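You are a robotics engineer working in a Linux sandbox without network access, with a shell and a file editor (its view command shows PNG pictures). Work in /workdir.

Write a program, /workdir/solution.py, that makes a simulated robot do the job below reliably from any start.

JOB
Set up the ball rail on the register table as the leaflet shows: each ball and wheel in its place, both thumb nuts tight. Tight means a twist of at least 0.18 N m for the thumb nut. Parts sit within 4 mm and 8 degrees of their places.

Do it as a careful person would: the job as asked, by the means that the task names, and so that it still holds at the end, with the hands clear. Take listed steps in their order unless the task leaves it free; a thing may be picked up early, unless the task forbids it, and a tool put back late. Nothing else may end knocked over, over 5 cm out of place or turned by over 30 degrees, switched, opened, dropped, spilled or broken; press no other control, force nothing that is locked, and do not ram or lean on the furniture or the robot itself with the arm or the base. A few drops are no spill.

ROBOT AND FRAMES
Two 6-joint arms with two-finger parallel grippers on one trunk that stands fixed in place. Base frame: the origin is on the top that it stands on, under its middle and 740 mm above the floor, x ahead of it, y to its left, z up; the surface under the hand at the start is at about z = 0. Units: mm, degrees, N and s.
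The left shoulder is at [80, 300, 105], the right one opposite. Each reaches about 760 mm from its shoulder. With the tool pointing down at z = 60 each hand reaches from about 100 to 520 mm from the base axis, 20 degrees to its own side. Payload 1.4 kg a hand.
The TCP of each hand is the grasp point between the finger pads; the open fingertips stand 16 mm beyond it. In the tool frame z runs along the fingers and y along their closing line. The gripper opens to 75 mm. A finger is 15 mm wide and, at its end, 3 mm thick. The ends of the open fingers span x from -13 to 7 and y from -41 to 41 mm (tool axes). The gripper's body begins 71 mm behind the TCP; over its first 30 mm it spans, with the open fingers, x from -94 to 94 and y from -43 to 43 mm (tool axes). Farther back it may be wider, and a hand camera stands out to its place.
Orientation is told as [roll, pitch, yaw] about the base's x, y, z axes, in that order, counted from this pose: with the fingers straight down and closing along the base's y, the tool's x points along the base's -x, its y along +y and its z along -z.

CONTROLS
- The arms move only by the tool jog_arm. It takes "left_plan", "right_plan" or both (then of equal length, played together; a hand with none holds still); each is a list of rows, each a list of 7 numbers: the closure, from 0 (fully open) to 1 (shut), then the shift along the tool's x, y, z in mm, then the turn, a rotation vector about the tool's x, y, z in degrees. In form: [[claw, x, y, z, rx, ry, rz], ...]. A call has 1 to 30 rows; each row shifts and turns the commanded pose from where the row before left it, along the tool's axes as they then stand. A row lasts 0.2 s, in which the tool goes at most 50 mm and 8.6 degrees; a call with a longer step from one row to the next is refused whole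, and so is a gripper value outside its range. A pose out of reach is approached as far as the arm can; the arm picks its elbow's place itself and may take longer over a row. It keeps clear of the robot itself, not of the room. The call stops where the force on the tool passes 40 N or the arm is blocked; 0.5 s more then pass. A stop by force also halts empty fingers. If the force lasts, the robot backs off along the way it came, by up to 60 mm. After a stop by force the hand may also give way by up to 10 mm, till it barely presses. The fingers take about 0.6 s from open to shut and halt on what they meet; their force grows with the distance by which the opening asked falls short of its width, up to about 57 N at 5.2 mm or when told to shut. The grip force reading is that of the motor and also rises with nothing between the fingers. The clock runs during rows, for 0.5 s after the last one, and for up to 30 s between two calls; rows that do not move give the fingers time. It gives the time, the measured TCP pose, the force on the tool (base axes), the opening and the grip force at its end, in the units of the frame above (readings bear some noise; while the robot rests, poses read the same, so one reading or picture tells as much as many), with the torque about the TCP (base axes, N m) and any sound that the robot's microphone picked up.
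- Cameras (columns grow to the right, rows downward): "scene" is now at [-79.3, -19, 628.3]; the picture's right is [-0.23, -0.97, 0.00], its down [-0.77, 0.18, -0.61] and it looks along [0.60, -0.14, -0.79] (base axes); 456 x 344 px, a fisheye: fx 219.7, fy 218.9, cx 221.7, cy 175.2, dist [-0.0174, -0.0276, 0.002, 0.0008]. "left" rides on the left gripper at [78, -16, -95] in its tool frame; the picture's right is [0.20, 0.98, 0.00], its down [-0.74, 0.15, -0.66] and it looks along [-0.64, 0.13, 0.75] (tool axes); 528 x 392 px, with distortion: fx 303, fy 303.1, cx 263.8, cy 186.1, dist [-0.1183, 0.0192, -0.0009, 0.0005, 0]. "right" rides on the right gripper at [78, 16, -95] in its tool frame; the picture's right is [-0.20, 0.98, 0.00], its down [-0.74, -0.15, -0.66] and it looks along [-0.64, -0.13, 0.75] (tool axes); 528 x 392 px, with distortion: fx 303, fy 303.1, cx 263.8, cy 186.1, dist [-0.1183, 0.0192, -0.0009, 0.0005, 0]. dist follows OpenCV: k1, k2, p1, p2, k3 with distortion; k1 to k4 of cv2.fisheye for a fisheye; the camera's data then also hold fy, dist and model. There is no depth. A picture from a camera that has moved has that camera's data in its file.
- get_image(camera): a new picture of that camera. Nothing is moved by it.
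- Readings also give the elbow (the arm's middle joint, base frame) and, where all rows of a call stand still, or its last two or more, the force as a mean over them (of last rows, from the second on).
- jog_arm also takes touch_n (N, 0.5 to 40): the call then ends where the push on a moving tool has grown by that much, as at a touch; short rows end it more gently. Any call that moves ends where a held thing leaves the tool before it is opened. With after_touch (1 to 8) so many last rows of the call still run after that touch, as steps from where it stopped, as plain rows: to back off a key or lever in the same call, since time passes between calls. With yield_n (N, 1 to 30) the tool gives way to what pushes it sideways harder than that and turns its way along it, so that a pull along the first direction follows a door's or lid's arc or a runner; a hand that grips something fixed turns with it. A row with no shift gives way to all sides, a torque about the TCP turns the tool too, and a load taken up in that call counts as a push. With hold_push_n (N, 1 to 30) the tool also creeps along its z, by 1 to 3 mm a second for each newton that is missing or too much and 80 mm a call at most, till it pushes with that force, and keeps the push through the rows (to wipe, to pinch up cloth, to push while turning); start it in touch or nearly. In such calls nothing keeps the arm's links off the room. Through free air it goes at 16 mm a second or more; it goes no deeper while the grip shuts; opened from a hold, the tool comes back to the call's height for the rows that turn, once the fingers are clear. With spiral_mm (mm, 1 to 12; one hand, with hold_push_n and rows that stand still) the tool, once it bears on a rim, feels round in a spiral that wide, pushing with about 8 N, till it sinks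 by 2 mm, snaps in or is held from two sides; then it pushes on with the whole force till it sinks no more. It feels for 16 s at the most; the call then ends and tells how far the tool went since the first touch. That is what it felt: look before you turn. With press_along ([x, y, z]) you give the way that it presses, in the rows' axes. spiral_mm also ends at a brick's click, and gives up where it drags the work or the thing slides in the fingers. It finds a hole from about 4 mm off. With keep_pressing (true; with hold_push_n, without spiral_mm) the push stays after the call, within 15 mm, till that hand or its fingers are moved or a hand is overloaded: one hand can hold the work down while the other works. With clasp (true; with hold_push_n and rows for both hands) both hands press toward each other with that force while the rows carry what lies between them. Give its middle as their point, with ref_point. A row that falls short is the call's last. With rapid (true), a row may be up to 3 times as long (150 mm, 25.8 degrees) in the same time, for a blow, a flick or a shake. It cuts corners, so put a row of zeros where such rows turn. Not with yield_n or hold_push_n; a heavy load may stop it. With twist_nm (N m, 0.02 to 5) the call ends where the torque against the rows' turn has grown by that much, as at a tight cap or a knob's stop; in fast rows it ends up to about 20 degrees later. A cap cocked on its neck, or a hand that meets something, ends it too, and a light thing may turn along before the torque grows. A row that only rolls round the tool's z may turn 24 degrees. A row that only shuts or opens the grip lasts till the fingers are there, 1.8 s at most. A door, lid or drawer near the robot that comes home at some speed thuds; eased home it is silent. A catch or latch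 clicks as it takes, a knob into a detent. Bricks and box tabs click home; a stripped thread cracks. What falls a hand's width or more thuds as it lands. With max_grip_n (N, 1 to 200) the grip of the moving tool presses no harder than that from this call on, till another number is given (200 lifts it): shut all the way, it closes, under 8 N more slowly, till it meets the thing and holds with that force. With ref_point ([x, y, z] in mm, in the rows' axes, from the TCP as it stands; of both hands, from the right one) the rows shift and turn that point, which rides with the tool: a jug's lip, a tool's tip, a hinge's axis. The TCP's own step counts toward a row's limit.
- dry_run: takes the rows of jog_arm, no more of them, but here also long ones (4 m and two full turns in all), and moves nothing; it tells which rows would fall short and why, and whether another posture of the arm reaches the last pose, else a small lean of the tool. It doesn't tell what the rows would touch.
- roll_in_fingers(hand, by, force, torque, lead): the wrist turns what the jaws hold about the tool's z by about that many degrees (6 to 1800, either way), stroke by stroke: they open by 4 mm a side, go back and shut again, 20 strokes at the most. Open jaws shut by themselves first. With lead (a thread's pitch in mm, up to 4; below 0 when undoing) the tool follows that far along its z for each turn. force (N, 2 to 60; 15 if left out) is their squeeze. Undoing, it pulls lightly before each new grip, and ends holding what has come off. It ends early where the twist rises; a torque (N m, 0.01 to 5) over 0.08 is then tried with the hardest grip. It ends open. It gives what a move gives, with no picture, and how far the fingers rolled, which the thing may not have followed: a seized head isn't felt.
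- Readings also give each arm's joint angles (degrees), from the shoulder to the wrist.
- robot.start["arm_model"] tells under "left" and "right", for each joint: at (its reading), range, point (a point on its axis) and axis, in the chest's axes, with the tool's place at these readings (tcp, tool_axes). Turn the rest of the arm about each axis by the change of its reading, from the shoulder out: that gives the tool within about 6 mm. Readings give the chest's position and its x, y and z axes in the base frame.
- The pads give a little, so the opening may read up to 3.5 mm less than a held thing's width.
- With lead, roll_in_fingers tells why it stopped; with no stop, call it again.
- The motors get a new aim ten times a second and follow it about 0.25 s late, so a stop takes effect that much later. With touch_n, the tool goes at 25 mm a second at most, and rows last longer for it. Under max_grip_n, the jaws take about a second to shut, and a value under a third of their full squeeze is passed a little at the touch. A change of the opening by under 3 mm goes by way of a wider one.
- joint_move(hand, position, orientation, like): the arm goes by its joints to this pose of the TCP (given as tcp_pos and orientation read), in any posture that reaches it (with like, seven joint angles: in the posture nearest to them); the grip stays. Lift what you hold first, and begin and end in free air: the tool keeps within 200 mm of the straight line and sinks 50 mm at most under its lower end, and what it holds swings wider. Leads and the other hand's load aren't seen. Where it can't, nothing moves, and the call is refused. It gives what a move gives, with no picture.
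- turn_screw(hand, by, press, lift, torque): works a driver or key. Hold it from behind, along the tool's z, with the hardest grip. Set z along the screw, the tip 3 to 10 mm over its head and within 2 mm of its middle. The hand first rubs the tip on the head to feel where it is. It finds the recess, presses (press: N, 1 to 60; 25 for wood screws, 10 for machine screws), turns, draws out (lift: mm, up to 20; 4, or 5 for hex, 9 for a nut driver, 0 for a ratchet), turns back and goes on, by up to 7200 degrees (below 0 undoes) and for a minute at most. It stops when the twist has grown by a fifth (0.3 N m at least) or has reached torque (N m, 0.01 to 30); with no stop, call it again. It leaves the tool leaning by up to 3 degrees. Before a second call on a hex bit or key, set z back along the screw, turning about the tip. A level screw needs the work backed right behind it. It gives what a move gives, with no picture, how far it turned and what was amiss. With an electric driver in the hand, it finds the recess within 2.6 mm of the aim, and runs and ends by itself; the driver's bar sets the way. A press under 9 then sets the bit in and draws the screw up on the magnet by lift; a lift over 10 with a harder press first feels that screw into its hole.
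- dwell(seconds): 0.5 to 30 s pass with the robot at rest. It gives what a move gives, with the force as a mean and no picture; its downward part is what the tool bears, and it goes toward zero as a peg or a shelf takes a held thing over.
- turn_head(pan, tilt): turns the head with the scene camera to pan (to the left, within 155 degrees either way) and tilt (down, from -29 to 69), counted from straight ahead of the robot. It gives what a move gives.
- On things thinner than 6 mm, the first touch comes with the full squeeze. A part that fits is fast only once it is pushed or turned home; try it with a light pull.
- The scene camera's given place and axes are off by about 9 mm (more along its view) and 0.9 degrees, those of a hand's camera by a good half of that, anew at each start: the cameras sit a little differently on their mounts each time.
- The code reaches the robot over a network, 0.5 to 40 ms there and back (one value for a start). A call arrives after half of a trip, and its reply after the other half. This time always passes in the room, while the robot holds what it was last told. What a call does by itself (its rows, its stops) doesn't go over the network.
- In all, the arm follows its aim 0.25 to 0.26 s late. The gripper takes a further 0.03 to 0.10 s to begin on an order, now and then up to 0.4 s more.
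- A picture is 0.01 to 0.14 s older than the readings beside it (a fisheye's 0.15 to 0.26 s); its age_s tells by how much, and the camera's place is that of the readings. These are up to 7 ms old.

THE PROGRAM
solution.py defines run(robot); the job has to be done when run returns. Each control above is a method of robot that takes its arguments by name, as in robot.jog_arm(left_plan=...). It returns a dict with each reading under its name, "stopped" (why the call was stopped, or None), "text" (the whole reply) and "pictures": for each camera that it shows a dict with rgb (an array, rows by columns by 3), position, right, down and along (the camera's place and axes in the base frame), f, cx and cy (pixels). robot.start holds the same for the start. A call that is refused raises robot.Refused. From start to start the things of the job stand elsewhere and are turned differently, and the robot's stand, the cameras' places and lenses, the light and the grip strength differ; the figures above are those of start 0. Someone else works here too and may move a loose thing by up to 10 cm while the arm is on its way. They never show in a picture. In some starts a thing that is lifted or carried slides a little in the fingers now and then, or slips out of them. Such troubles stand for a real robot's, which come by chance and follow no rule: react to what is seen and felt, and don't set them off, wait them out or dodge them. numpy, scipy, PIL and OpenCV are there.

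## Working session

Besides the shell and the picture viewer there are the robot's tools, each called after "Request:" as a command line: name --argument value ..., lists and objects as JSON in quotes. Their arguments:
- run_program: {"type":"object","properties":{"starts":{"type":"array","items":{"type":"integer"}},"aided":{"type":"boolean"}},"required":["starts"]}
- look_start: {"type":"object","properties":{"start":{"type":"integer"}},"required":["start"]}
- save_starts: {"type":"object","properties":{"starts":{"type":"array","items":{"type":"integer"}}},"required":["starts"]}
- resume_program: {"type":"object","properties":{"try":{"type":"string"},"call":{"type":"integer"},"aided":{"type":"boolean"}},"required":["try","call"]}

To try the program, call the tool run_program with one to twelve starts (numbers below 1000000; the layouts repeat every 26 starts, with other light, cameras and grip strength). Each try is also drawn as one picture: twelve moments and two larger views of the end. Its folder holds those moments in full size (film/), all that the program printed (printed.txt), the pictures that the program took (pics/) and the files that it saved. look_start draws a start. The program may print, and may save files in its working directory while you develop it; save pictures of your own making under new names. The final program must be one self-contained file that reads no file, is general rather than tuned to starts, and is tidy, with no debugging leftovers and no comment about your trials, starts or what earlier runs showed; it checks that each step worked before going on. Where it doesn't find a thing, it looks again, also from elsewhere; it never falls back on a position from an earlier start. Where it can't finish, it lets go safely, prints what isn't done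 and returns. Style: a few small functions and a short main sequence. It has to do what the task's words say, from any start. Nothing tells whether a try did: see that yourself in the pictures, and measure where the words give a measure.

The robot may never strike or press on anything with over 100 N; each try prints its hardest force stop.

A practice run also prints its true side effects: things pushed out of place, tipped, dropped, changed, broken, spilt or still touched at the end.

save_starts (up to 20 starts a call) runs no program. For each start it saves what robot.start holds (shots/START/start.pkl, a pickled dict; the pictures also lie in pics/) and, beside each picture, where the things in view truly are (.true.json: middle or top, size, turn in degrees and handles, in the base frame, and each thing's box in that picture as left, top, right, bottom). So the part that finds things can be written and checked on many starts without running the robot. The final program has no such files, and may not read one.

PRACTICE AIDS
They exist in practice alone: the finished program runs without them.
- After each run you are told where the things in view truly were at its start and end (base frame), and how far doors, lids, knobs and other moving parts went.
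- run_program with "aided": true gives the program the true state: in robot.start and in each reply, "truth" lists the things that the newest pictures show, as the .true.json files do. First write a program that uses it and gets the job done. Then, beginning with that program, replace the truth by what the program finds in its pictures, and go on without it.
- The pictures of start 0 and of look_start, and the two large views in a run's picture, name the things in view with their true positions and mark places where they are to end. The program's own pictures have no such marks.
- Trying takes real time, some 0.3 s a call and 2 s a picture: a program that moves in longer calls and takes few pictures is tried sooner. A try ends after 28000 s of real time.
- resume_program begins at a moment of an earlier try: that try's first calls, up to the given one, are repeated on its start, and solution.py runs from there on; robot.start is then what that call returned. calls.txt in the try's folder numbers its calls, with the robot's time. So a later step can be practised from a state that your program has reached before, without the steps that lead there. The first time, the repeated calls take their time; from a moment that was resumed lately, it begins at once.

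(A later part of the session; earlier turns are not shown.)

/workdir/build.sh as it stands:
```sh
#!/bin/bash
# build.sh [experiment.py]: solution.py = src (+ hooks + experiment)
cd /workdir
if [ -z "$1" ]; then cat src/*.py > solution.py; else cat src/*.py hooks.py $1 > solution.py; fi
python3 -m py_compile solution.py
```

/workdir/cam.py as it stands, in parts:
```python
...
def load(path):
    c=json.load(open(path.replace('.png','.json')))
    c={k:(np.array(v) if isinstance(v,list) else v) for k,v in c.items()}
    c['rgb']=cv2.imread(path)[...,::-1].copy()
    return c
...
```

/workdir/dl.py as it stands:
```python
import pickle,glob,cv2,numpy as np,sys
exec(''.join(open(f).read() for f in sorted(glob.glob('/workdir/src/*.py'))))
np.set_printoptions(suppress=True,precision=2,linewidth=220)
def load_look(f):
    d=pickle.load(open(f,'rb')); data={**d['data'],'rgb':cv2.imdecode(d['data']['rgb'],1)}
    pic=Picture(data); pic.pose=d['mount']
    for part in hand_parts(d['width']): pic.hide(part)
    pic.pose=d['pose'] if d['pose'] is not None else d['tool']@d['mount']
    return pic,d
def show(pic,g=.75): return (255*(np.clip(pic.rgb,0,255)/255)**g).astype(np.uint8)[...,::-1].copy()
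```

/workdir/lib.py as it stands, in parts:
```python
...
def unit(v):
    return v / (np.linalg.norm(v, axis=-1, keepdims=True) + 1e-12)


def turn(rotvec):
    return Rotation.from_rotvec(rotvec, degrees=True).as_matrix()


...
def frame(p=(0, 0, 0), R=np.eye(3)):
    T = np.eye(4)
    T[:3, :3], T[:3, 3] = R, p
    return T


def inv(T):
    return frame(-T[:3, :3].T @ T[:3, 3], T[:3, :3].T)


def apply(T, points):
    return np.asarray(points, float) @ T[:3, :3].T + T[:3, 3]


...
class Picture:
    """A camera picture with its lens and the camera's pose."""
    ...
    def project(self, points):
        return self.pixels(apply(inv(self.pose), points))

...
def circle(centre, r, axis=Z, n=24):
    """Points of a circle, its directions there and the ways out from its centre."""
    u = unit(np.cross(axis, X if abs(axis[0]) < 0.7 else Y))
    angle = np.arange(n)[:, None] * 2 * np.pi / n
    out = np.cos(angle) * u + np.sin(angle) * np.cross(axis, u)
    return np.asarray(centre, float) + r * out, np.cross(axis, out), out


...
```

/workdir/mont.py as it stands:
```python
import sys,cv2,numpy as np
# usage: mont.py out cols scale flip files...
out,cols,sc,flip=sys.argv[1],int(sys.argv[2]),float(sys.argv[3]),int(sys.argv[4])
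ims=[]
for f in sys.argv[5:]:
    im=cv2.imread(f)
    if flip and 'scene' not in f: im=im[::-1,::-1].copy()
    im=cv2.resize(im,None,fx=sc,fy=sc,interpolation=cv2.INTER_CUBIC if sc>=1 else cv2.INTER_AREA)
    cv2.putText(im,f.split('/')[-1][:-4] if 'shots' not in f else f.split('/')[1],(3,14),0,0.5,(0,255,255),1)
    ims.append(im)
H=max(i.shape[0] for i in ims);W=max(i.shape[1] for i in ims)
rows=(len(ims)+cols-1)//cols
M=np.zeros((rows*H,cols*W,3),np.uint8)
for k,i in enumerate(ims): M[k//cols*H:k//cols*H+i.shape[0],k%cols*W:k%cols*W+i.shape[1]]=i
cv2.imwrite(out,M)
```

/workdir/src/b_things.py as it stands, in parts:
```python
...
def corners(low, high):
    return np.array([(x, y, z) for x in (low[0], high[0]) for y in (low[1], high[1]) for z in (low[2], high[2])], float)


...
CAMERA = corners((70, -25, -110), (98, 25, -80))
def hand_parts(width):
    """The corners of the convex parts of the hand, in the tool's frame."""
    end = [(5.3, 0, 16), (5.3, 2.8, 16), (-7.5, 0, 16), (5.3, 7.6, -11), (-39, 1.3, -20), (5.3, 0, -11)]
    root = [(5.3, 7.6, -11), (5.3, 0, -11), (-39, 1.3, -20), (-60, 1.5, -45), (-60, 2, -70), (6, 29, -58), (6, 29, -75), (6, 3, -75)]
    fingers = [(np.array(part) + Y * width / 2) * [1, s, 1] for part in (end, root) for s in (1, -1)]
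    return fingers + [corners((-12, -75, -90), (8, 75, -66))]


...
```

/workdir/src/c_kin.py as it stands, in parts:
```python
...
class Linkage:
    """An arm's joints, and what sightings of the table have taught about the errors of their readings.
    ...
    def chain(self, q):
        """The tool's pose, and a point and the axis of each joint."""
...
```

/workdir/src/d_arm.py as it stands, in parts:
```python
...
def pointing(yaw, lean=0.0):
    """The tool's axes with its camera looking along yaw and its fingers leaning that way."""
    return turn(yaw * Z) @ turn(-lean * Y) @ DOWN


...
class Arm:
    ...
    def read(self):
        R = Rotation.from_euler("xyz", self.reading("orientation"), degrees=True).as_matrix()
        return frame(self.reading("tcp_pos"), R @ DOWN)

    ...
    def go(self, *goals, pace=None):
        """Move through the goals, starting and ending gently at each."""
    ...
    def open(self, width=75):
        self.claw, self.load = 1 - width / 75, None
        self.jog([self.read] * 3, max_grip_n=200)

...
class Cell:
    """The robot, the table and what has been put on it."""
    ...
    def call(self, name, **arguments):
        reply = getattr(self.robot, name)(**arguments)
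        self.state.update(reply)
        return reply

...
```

View /workdir/v/a.png

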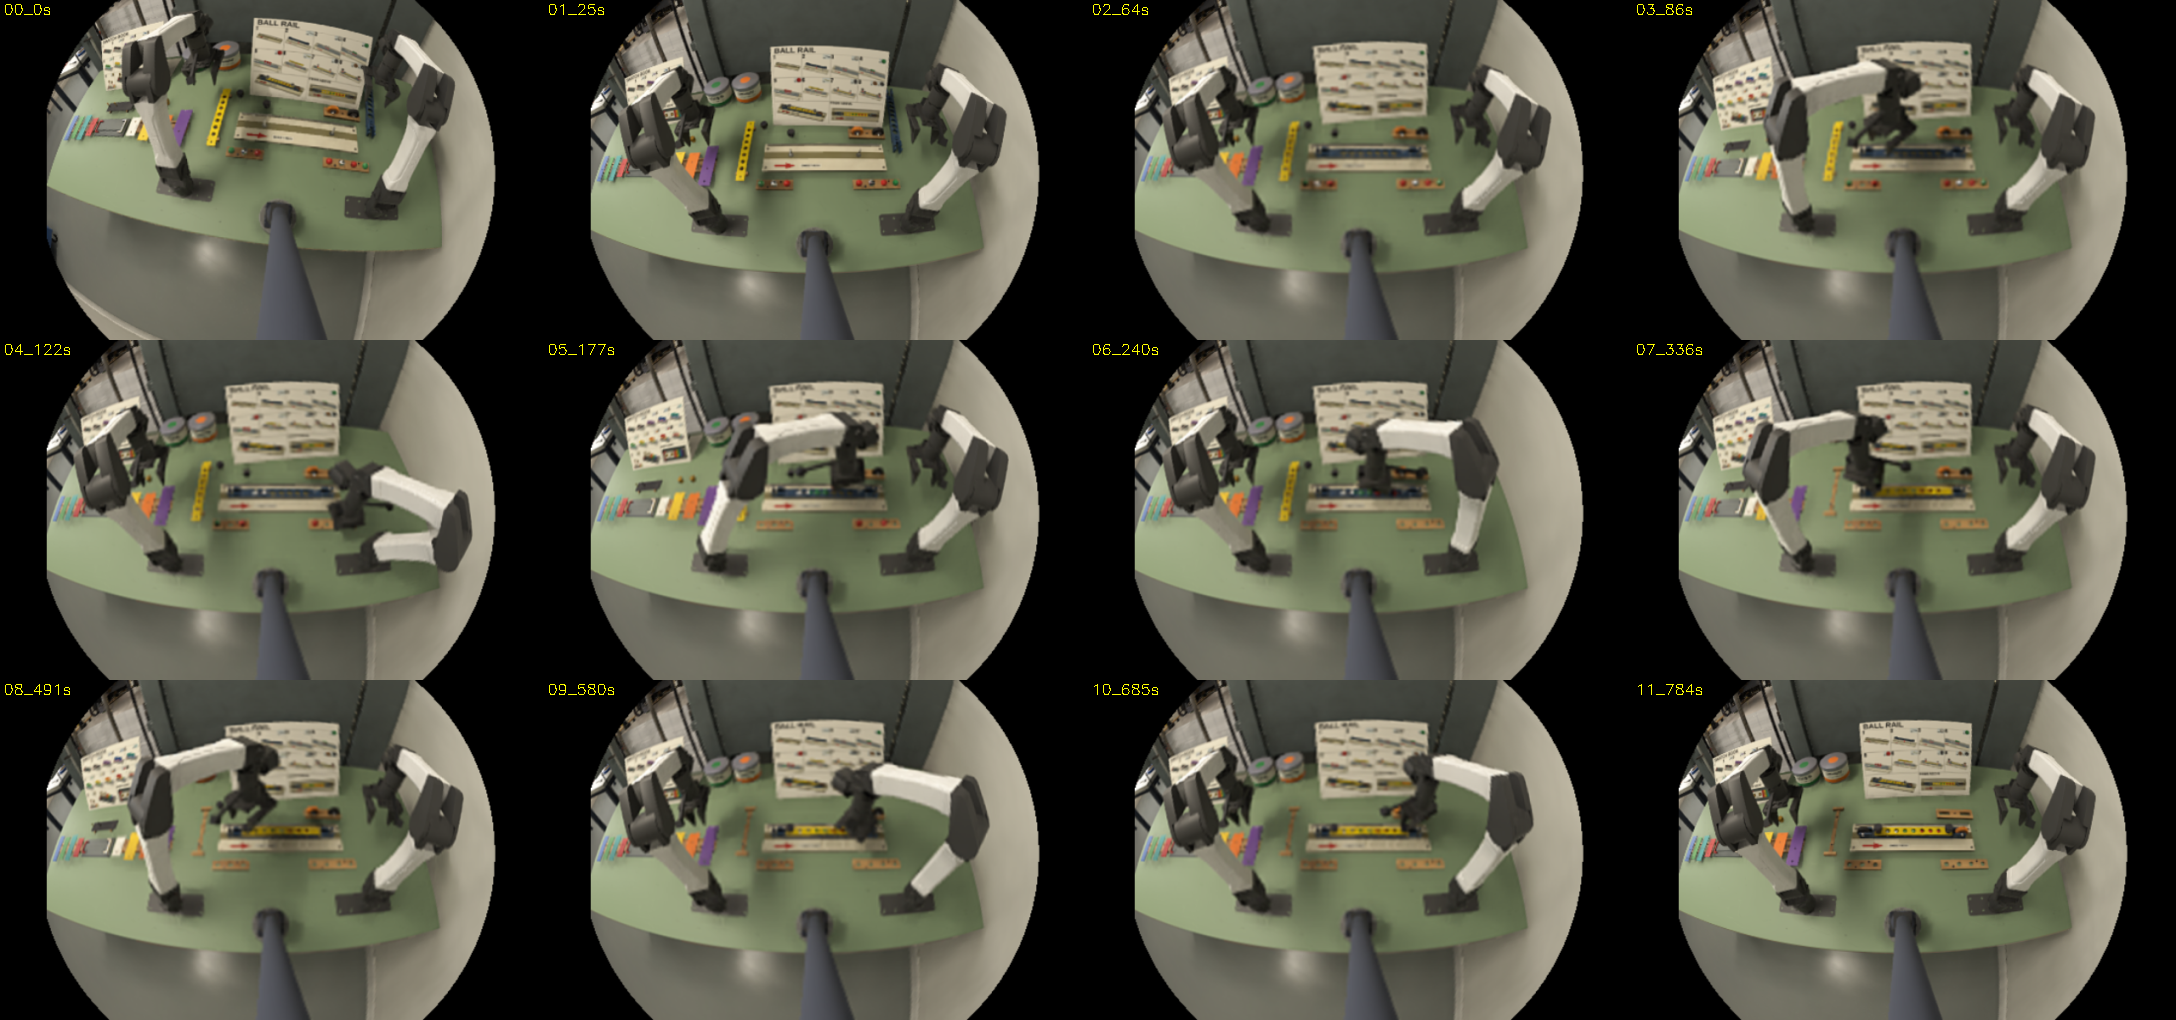

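```bash
cd /workdir; python3 - <<'E'
import json,glob
for s in range(20):
    d=json.load(open(f'shots/{s}/pics/000_scene.true.json'))
    print(s,[(t['centre'],t['size'],t['yaw'],t['tilt']) for t in d['things'] if t['name']=='leaflet' and t['centre'][1]<300])
E
R=runs/024_start11; ls $R/pics | head -60 | tr '\n' ' '; sed -n 20,50p $R/calls.txt | tr '\n' ';'
```

```text
0 [([515.0, -30.0, 133.0], [420.0, 193.0, 265.0], -96.0, 0)]
1 [([521.0, -22.0, 133.0], [420.0, 193.0, 265.0], -97.0, 0)]
2 [([599.0, -123.0, 133.0], [420.0, 193.0, 265.0], -93.0, 0)]
3 [([520.0, -62.0, 133.0], [420.0, 193.0, 265.0], -84.0, 0)]
4 []
5 [([573.0, -85.0, 133.0], [420.0, 193.0, 265.0], -83.0, 0)]
6 [([548.0, -67.0, 133.0], [420.0, 193.0, 265.0], -86.0, 0)]
7 []
8 [([505.0, -56.0, 133.0], [420.0, 193.0, 265.0], -88.0, 0)]
9 []
10 [([514.0, -87.0, 133.0], [420.0, 193.0, 265.0], -88.0, 0)]
11 [([542.0, -62.0, 133.0], [420.0, 193.0, 265.0], -91.0, 0)]
12 [([515.0, -56.0, 133.0], [420.0, 193.0, 265.0], -87.0, 0)]
13 [([525.0, -77.0, 133.0], [420.0, 193.0, 265.0], -93.0, 0)]
14 [([570.0, -67.0, 133.0], [420.0, 193.0, 265.0], -96.0, 0)]
15 [([600.0, -136.0, 133.0], [420.0, 193.0, 265.0], -89.0, 0)]
16 []
17 [([552.0, -70.0, 133.0], [420.0, 193.0, 265.0], -94.0, 0)]
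18 [([552.0, -68.0, 133.0], [420.0, 193.0, 265.0], -89.0, 0)]
19 [([530.0, -39.0, 133.0], [420.0, 193.0, 265.0], -85.0, 0)]
000_left.json 000_left.png 000_right.json 000_right.png 000_scene.json 000_scene.png 002_scene.json 002_scene.png 004_left.json 004_left.png 006_left.json 006_left.png 009_left.json 009_left.png 011_left.json 011_left.png 015_right.json 015_right.png 017_right.json 017_right.png 020_right.json 020_right.png 022_right.json 022_right.png 025_scene.json 025_scene.png 027_right.json 027_right.png 031_right.json 031_right.png 042_right.json 042_right.png 048_right.json 048_right.png 058_right.json 058_right.png 062_left.json 062_left.png 065_left.json 065_left.png 074_left.json 074_left.png 083_left.json 083_left.png 085_left.json 085_left.png 087_scene.json 087_scene.png 089_right.json 089_right.png 093_right.json 093_right.png 101_right.json 101_right.png 108_right.json 108_right.png 111_right.json 111_right.png 114_right.json 114_right.png 20 25.3 s jog_arm;21 25.4 s get_image;22 27.9 s jog_arm;23 27.9 s get_image;24 29.0 s dry_run;25 30.7 s jog_arm;26 30.8 s get_image;27 32.3 s jog_arm;28 33.4 s jog_arm;29 34.3 s jog_arm;30 35.4 s jog_arm;31 36.1 s jog_arm;32 37.8 s jog_arm;33 39.0 s jog_arm;34 39.9 s jog_arm;35 41.0 s jog_arm;36 41.0 s get_image;37 47.7 s jog_arm;38 49.6 s jog_arm;39 50.8 s jog_arm;40 51.7 s jog_arm;41 51.7 s get_image;42 52.7 s jog_arm;43 53.5 s jog_arm;44 55.0 s jog_arm;45 56.9 s jog_arm;46 58.2 s jog_arm;47 59.3 s jog_arm;48 61.7 s jog_arm;49 61.7 s get_image;50 64.3 s jog_arm;
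```

```bash
cd /workdir; R=runs/024_start3; python3 mont.py v/b.png 2 0.85 0 $R/f355_140* $R/f528_250*
```

```text
(no output)
```

View /workdir/v/b.png

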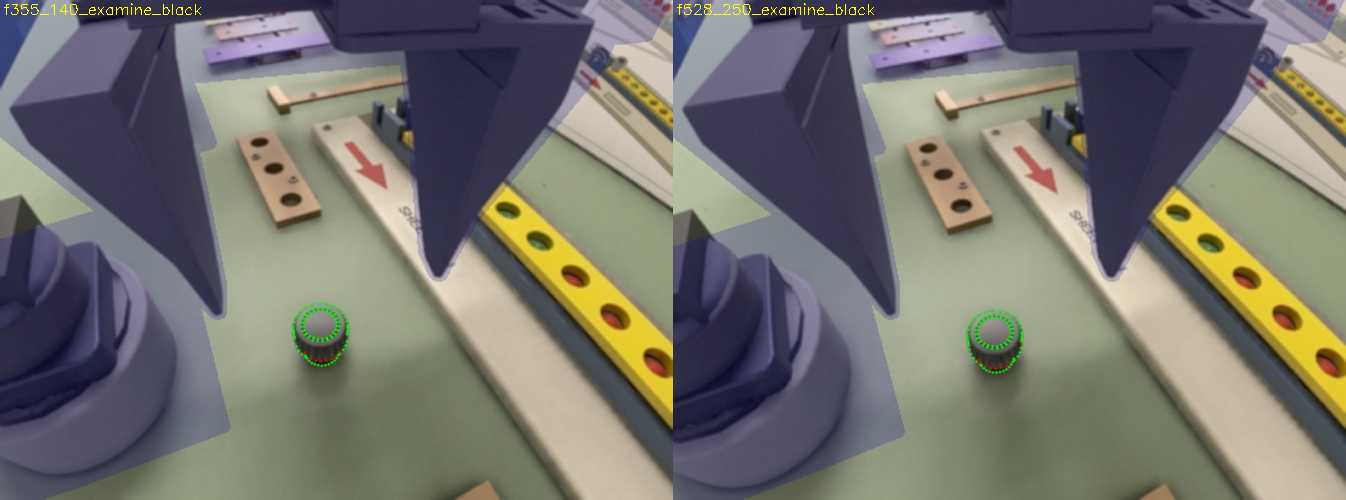

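```bash
cd /workdir; R=runs/024_start11; python3 mont.py v/a.png 3 1.0 1 $R/pics/027_right.png $R/pics/031_right.png $R/pics/042_right.png $R/pics/048_right.png $R/pics/025_scene.png $R/pics/087_scene.png; grep -E "^\[(2[2-9]|3[0-9])\]" $R/moves.txt | cut -c1-170
```

```text
[22] r travel<look_at goal [ 379. -325.  100.] [ 0.  0. -4.] miss [ 0.9  1.1  0.3 -0.   0.   0.3] F [-2.9 -0.4 -1.3] w 74.9
[25] r travel<pick goal [ 484.5 -337.4   51.9] [-1. -9. -8.] miss [-3.1 -0.3 -3.8 -0.5  0.8 -0.1] F [-1.2  0.9  0.9] w 74.9
[28] r move<pick goal [ 488.2 -338.8   36.7] [-1. -9. -8.] miss [ 1.6 -0.8  1.7 -0.1 -0.5 -0.1] F [-0.5 -0.1  0.5] w 48.0
[29] r settle<move goal [ 488.2 -338.8   36.7] [-1. -9. -8.] miss [-0.9 -0.1  1.1 -0.   0.1  0. ] F [ 1.4 -1.1  1.2] w 48.0
[30] r move<pick goal [ 491.4 -339.3   17. ] [-1. -9. -8.] miss [ 0.8  0.1 -1.4 -0.   0.   0. ] F [-2.  -0.1  0.7] w 48.0
[31] r settle<move goal [ 491.4 -339.3   17. ] [-1. -9. -8.] miss [ 0.4 -0.3 -1.3 -0.   0.1  0. ] F [-0.7 -0.9 -0.4] w 48.0
[33] r move<pick goal [ 490.7 -340.1   41.1] [-1. -9. -8.] miss [ 1.2  0.2  6.9 -0.1 -1.   0.2] F [ 4.2  0.5 -1.8] w 33.6
[34] r settle<move goal [ 490.7 -340.1   41.1] [-1. -9. -8.] miss [ 0.7 -0.9  4.8 -0.  -0.5 -0.2] F [ 2.1 -0.4 -2.7] w 33.6
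[35] r move<carry goal [ 489.7 -339.2   70.4] [ -1. -10.  -8.] miss [ 1.6  0.9  0.9  0.2 -0.3  0.1] F [-6.1  1.4 -4.6] w 33.6
[38] r carry<put_bar goal [297.  -53.   88.1] [ 7. -8. 90.] miss [ 0.3  0.6 -0.2  0.1  0.6 -0.3] F [-2.6 -2.9 -3.5] w 33.6
[39] r move<lower goal [297.  -53.   72.1] [ 7. -8. 90.] miss [-1.2 -0.1 -1.6 -0.1  0.5  0.2] F [-0.8  1.  -0.5] w 33.6
```

View /workdir/v/a.png

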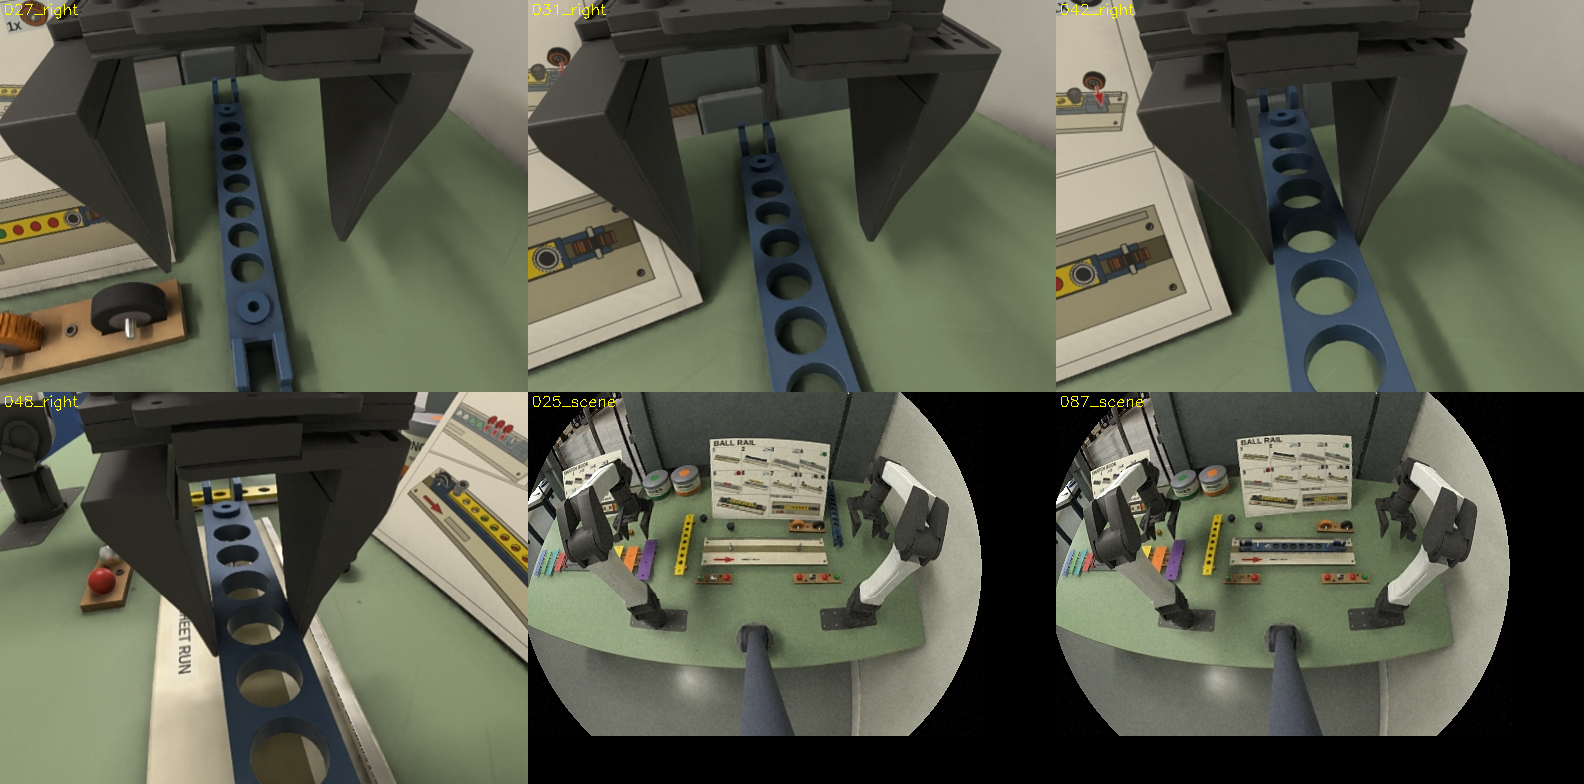

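```bash
cd /workdir; cat crop.py | head -20; cat > t3.py <<'E'
exec(open('dl.py').read())
import json
def load_pic(base):
    d=json.load(open(base+'.json')); d['rgb']=cv2.imread(base+'.png')[...,::-1]; d.setdefault('fy',d['f']); return Picture(d)
if __name__=='__main__':
    ims=[]
    for name,c,yaw in (('025',(542,-62),-91),('087',(593,-65),-86)):
        pic=load_pic(f'runs/024_start11/pics/{name}_scene')
        im=cv2.resize(show(pic),None,fx=4,fy=4,interpolation=cv2.INTER_CUBIC)
        T=frame((*c,0),turn((yaw+90)*Z))
        for x,z,col in ((-96,0,(0,0,255)),(0,265,(255,0,0)),(40,265,(0,255,0)),(96,265,(0,255,255))):
            for q in pic.project(apply(T,[(x,y,z) for y in np.linspace(-210,210,15)])): cv2.circle(im,tuple(int(v) for v in (q+.5)*4),3,col,-1)
        ims.append(im[100:700,550:1400])
    cv2.imwrite('v/a.png',np.hstack(ims))
E
python3 t3.py
```

```text
import sys,cv2,numpy as np
# crop.py out cols scale gamma  file:x0:y0:w:h ...   (coordinates in the 180-degree-turned picture)
out,cols,sc,g=sys.argv[1],int(sys.argv[2]),float(sys.argv[3]),float(sys.argv[4])
ims=[]
for a in sys.argv[5:]:
    f,x,y,w,h=a.split(':'); x,y,w,h=map(int,(x,y,w,h))
    im=cv2.imread(f)
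    if 'scene' not in f: im=im[::-1,::-1]
    im=im[y:y+h,x:x+w]
    im=(255*(im/255.)**g).astype(np.uint8)
    im=cv2.resize(im,None,fx=sc,fy=sc,interpolation=cv2.INTER_CUBIC)
    for u in range((x//20+1)*20,x+w,20): cv2.putText(im,str(u),(int((u-x+.5)*sc)-10,10),0,0.35,(0,255,255),1); cv2.line(im,(int((u-x+.5)*sc),12),(int((u-x+.5)*sc),18),(0,255,255))
    for u in range((y//20+1)*20,y+h,20): cv2.putText(im,str(u),(8,int((u-y+.5)*sc)+4),0,0.35,(0,255,255),1); cv2.line(im,(0,int((u-y+.5)*sc)),(6,int((u-y+.5)*sc)),(0,255,255))
    ims.append(im)
H=max(i.shape[0] for i in ims);W=max(i.shape[1] for i in ims)
rows=(len(ims)+cols-1)//cols
M=np.zeros((rows*H,cols*W,3),np.uint8)
for k,i in enumerate(ims): M[k//cols*H:k//cols*H+i.shape[0],k%cols*W:k%cols*W+i.shape[1]]=i
cv2.imwrite(out,M)
```

View /workdir/v/a.png

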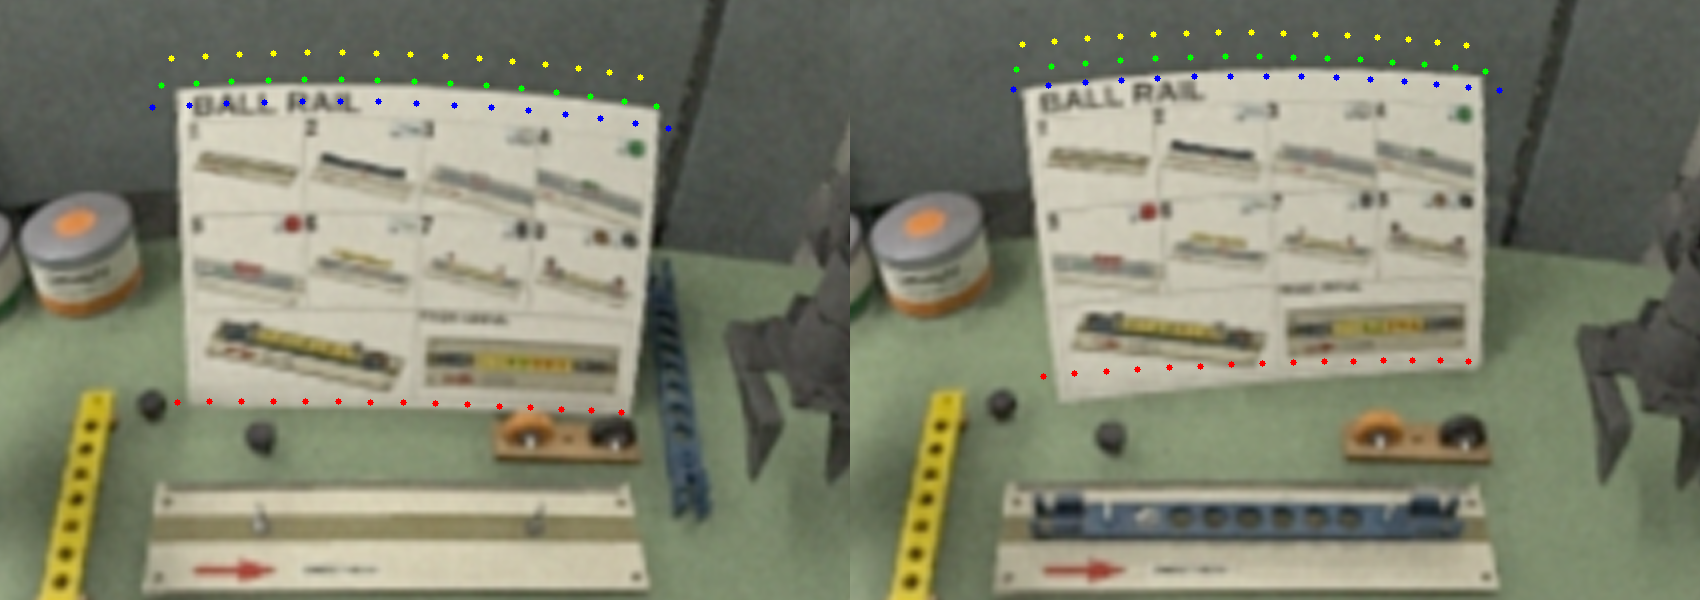

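```bash
cd /workdir; cat > x4.py <<'E'

def run(robot):
    cell = Cell(robot); L, R = cell.arms
    cell.call("turn_head", pan=0, tilt=55)
    R.go(frame((260, -300, 170), pointing(0)))
    R.go(frame((250, -130, 170), pointing(80, 45)))
    k = 0
    for yaw, claw in ((0, 0), (-45, 0), (-90, 0), (-90, 0.6), (-135, .6), (45, .6), (0, .6)):
        L.claw = claw
        L.go(frame((260, 130, 90), pointing(yaw)))
        d = cell.call("get_image", camera="right")["pictures"]["right"]
        pickle.dump(dict(d=d, T=L.read, w=L.width, q=L.angles), open(f'hand{k}.pkl', 'wb')); k += 1
E
./build.sh x4.py
```

```text
(no output)
```

Request:
run_program --starts '[11]'

```text
start 11: the program ran to its end; ended at 22 s after 17 calls; force stops 0; side effects: none; picture: runs/025_start11/film.png
truly, at the start (base frame, mm): ball rail middle [501.0, -330.0, 13.0], turned -8.0 degrees; keeper bar middle [335.0, 240.0, 15.0], turned 0.0 degrees; rubber wheel middle [403.0, -241.0, 22.0], turned -90.0 degrees; brush wheel middle [403.0, -161.0, 22.0], turned -90.0 degrees; thumb nut middle [443.0, 185.0, 13.0], turned 175.0 degrees; thumb nut middle [400.0, 80.0, 13.0], turned 173.0 degrees; colour strip middle [270.0, 375.0, 14.0], turned 0.0 degrees; post nut middle [395.0, 485.0, 12.0], turned -180.0 degrees; colour strip middle [270.0, 450.0, 14.0], turned 0.0 degrees; orange ink can middle [645.0, 285.0, 46.0], turned -80.0 degrees; leaflet middle [542.0, -62.0, 133.0], turned -91.0 degrees; post nut middle [395.0, 550.0, 12.0], turned -180.0 degrees; green ink can middle [635.0, 420.0, 46.0], turned -87.0 degrees; colour strip middle [270.0, 525.0, 14.0], turned 0.0 degrees; front cover middle [270.0, 600.0, 14.0], turned 0.0 degrees
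truly, at the end (base frame, mm): ball rail middle [501.0, -330.0, 13.0], turned -8.0 degrees; keeper bar middle [335.0, 240.0, 15.0], turned 0.0 degrees; steel ball middle [197.0, 125.0, 16.0], turned -90.0 degrees; glass ball middle [197.0, 167.0, 16.0], turned -90.0 degrees; plastic ball middle [197.0, 83.0, 16.0], turned -90.0 degrees; brush wheel middle [403.0, -161.0, 22.0], turned -90.0 degrees; thumb nut middle [443.0, 185.0, 13.0], turned 175.0 degrees; thumb nut middle [400.0, 80.0, 13.0], turned 173.0 degrees; colour strip middle [270.0, 375.0, 14.0], turned 0.0 degrees; leaflet middle [542.0, -62.0, 133.0], turned -91.0 degrees; colour strip middle [270.0, 450.0, 14.0], turned 0.0 degrees; post nut middle [395.0, 485.0, 12.0], turned -180.0 degrees; colour strip middle [270.0, 525.0, 14.0], turned 0.0 degrees; orange ink can middle [645.0, 285.0, 46.0], turned -80.0 degrees
```

```bash
cd /workdir; cat > t4.py <<'E'
exec(open('dl.py').read())
ims=[]
for k in (0,2,3,4,5,6):
    d=pickle.load(open(f'runs/025_start11/hand{k}.pkl','rb')); pic=Picture(d['d'])
    im=cv2.resize(show(pic,.6),None,fx=1.3,fy=1.3,interpolation=cv2.INTER_CUBIC)
    for part,col in [(p,(0,255,0)) for p in hand_parts(d['w'])]+[(CAMERA,(0,255,255)),(corners((-94,-43,-101),(94,43,-71)),(0,0,255))]:
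        cv2.polylines(im,[cv2.convexHull(np.int32((pic.project(apply(d['T'],part))+.5)*1.3))],True,col,1)
    ims.append(im[::-1,::-1])
cv2.imwrite('v/a.png',np.vstack([np.hstack(ims[:3]),np.hstack(ims[3:])]))
E
python3 t4.py
```

```text
(no output)
```

View /workdir/v/a.png

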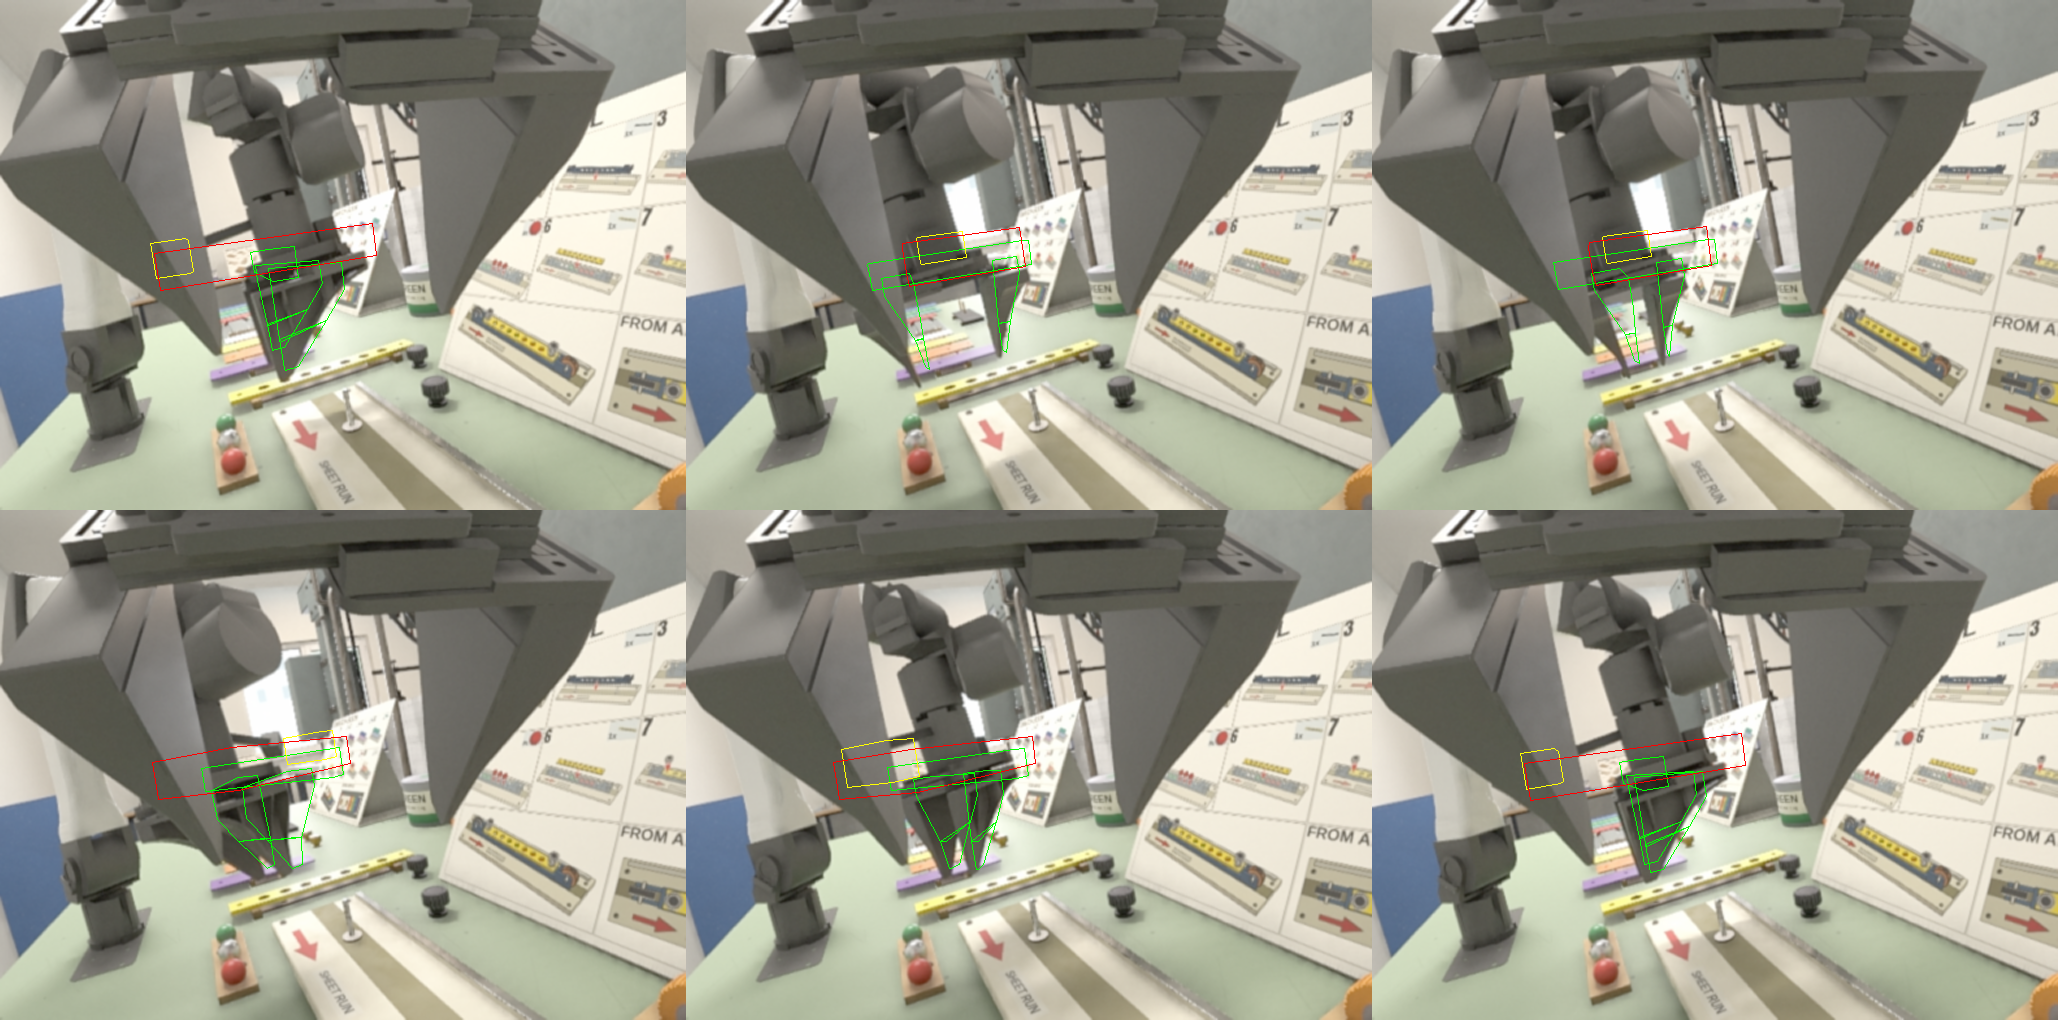

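```bash
cd /workdir; cat > t5.py <<'E'
exec(open('dl.py').read())
st=pickle.load(open('shots/11/start.pkl','rb'))
lk=Linkage(st['arm_model']['left'],st['chest position'])
d=pickle.load(open(f'runs/025_start11/hand0.pkl','rb'))
T,pts,ax=lk.chain(d['q']); print(T[:3,3],d['T'][:3,3]); print(apply(inv(T),pts)); print(ax@T[:3,:3]); print(pts,ax)
ims=[]
for k in (0,2):
    d=pickle.load(open(f'runs/025_start11/hand{k}.pkl','rb')); pic=Picture(d['d'])
    T,pts,ax=lk.chain(d['q'])
    im=cv2.resize(show(pic,.6),None,fx=3,fy=3,interpolation=cv2.INTER_CUBIC)
    corr=frame((-3,0,-8))
    out=unit((T[:3,3]-lk.base)*[1,1,0])
    for s in (40,60,80,100):
        cv2.polylines(im,[np.int32((pic.project(apply(corr,circle(pts[4]+s*ax[4]*np.sign(ax[4]@out),30,ax[4])[0]))+.5)*3)],True,(0,255,0),1)
    for z in (0,-100,-150,-200,-250):
        cv2.polylines(im,[np.int32((pic.project(apply(corr@T,circle(z*Z,30)[0]))+.5)*3)],True,(0,255,255),1)
    ims.append(im[::-1,::-1][100:950,350:1100])
cv2.imwrite('v/a.png',np.hstack(ims))
E
python3 t5.py
```

```text
[261.8  129.16  89.58] [261.7 129.5  89.5]
[[ 202.1   170.39   25.48]
 [ 185.64  159.02  -15.42]
 [ 161.09  141.92 -277.77]
 [ -44.04   -0.01 -240.3 ]
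 [ -76.48  -22.42 -166.29]
 [ -44.01    0.02 -130.99]]
[[ 0.    0.    1.  ]
 [-0.57  0.82 -0.  ]
 [-0.57  0.82 -0.  ]
 [-0.57  0.82 -0.  ]
 [-0.82 -0.57  0.  ]
 [-0.   -0.   -1.  ]]
[[ 60.   299.9   64.1 ]
 [ 76.44 288.51 105.  ]
 [100.96 271.37 367.35]
 [305.84 129.07 329.88]
 [338.24 106.6  255.87]
 [305.81 129.1  220.57]] [[ 0.    0.   -1.  ]
 [ 0.57  0.82  0.  ]
 [ 0.57  0.82  0.  ]
 [ 0.57  0.82 -0.  ]
 [ 0.82 -0.57 -0.  ]
 [-0.    0.    1.  ]]
```

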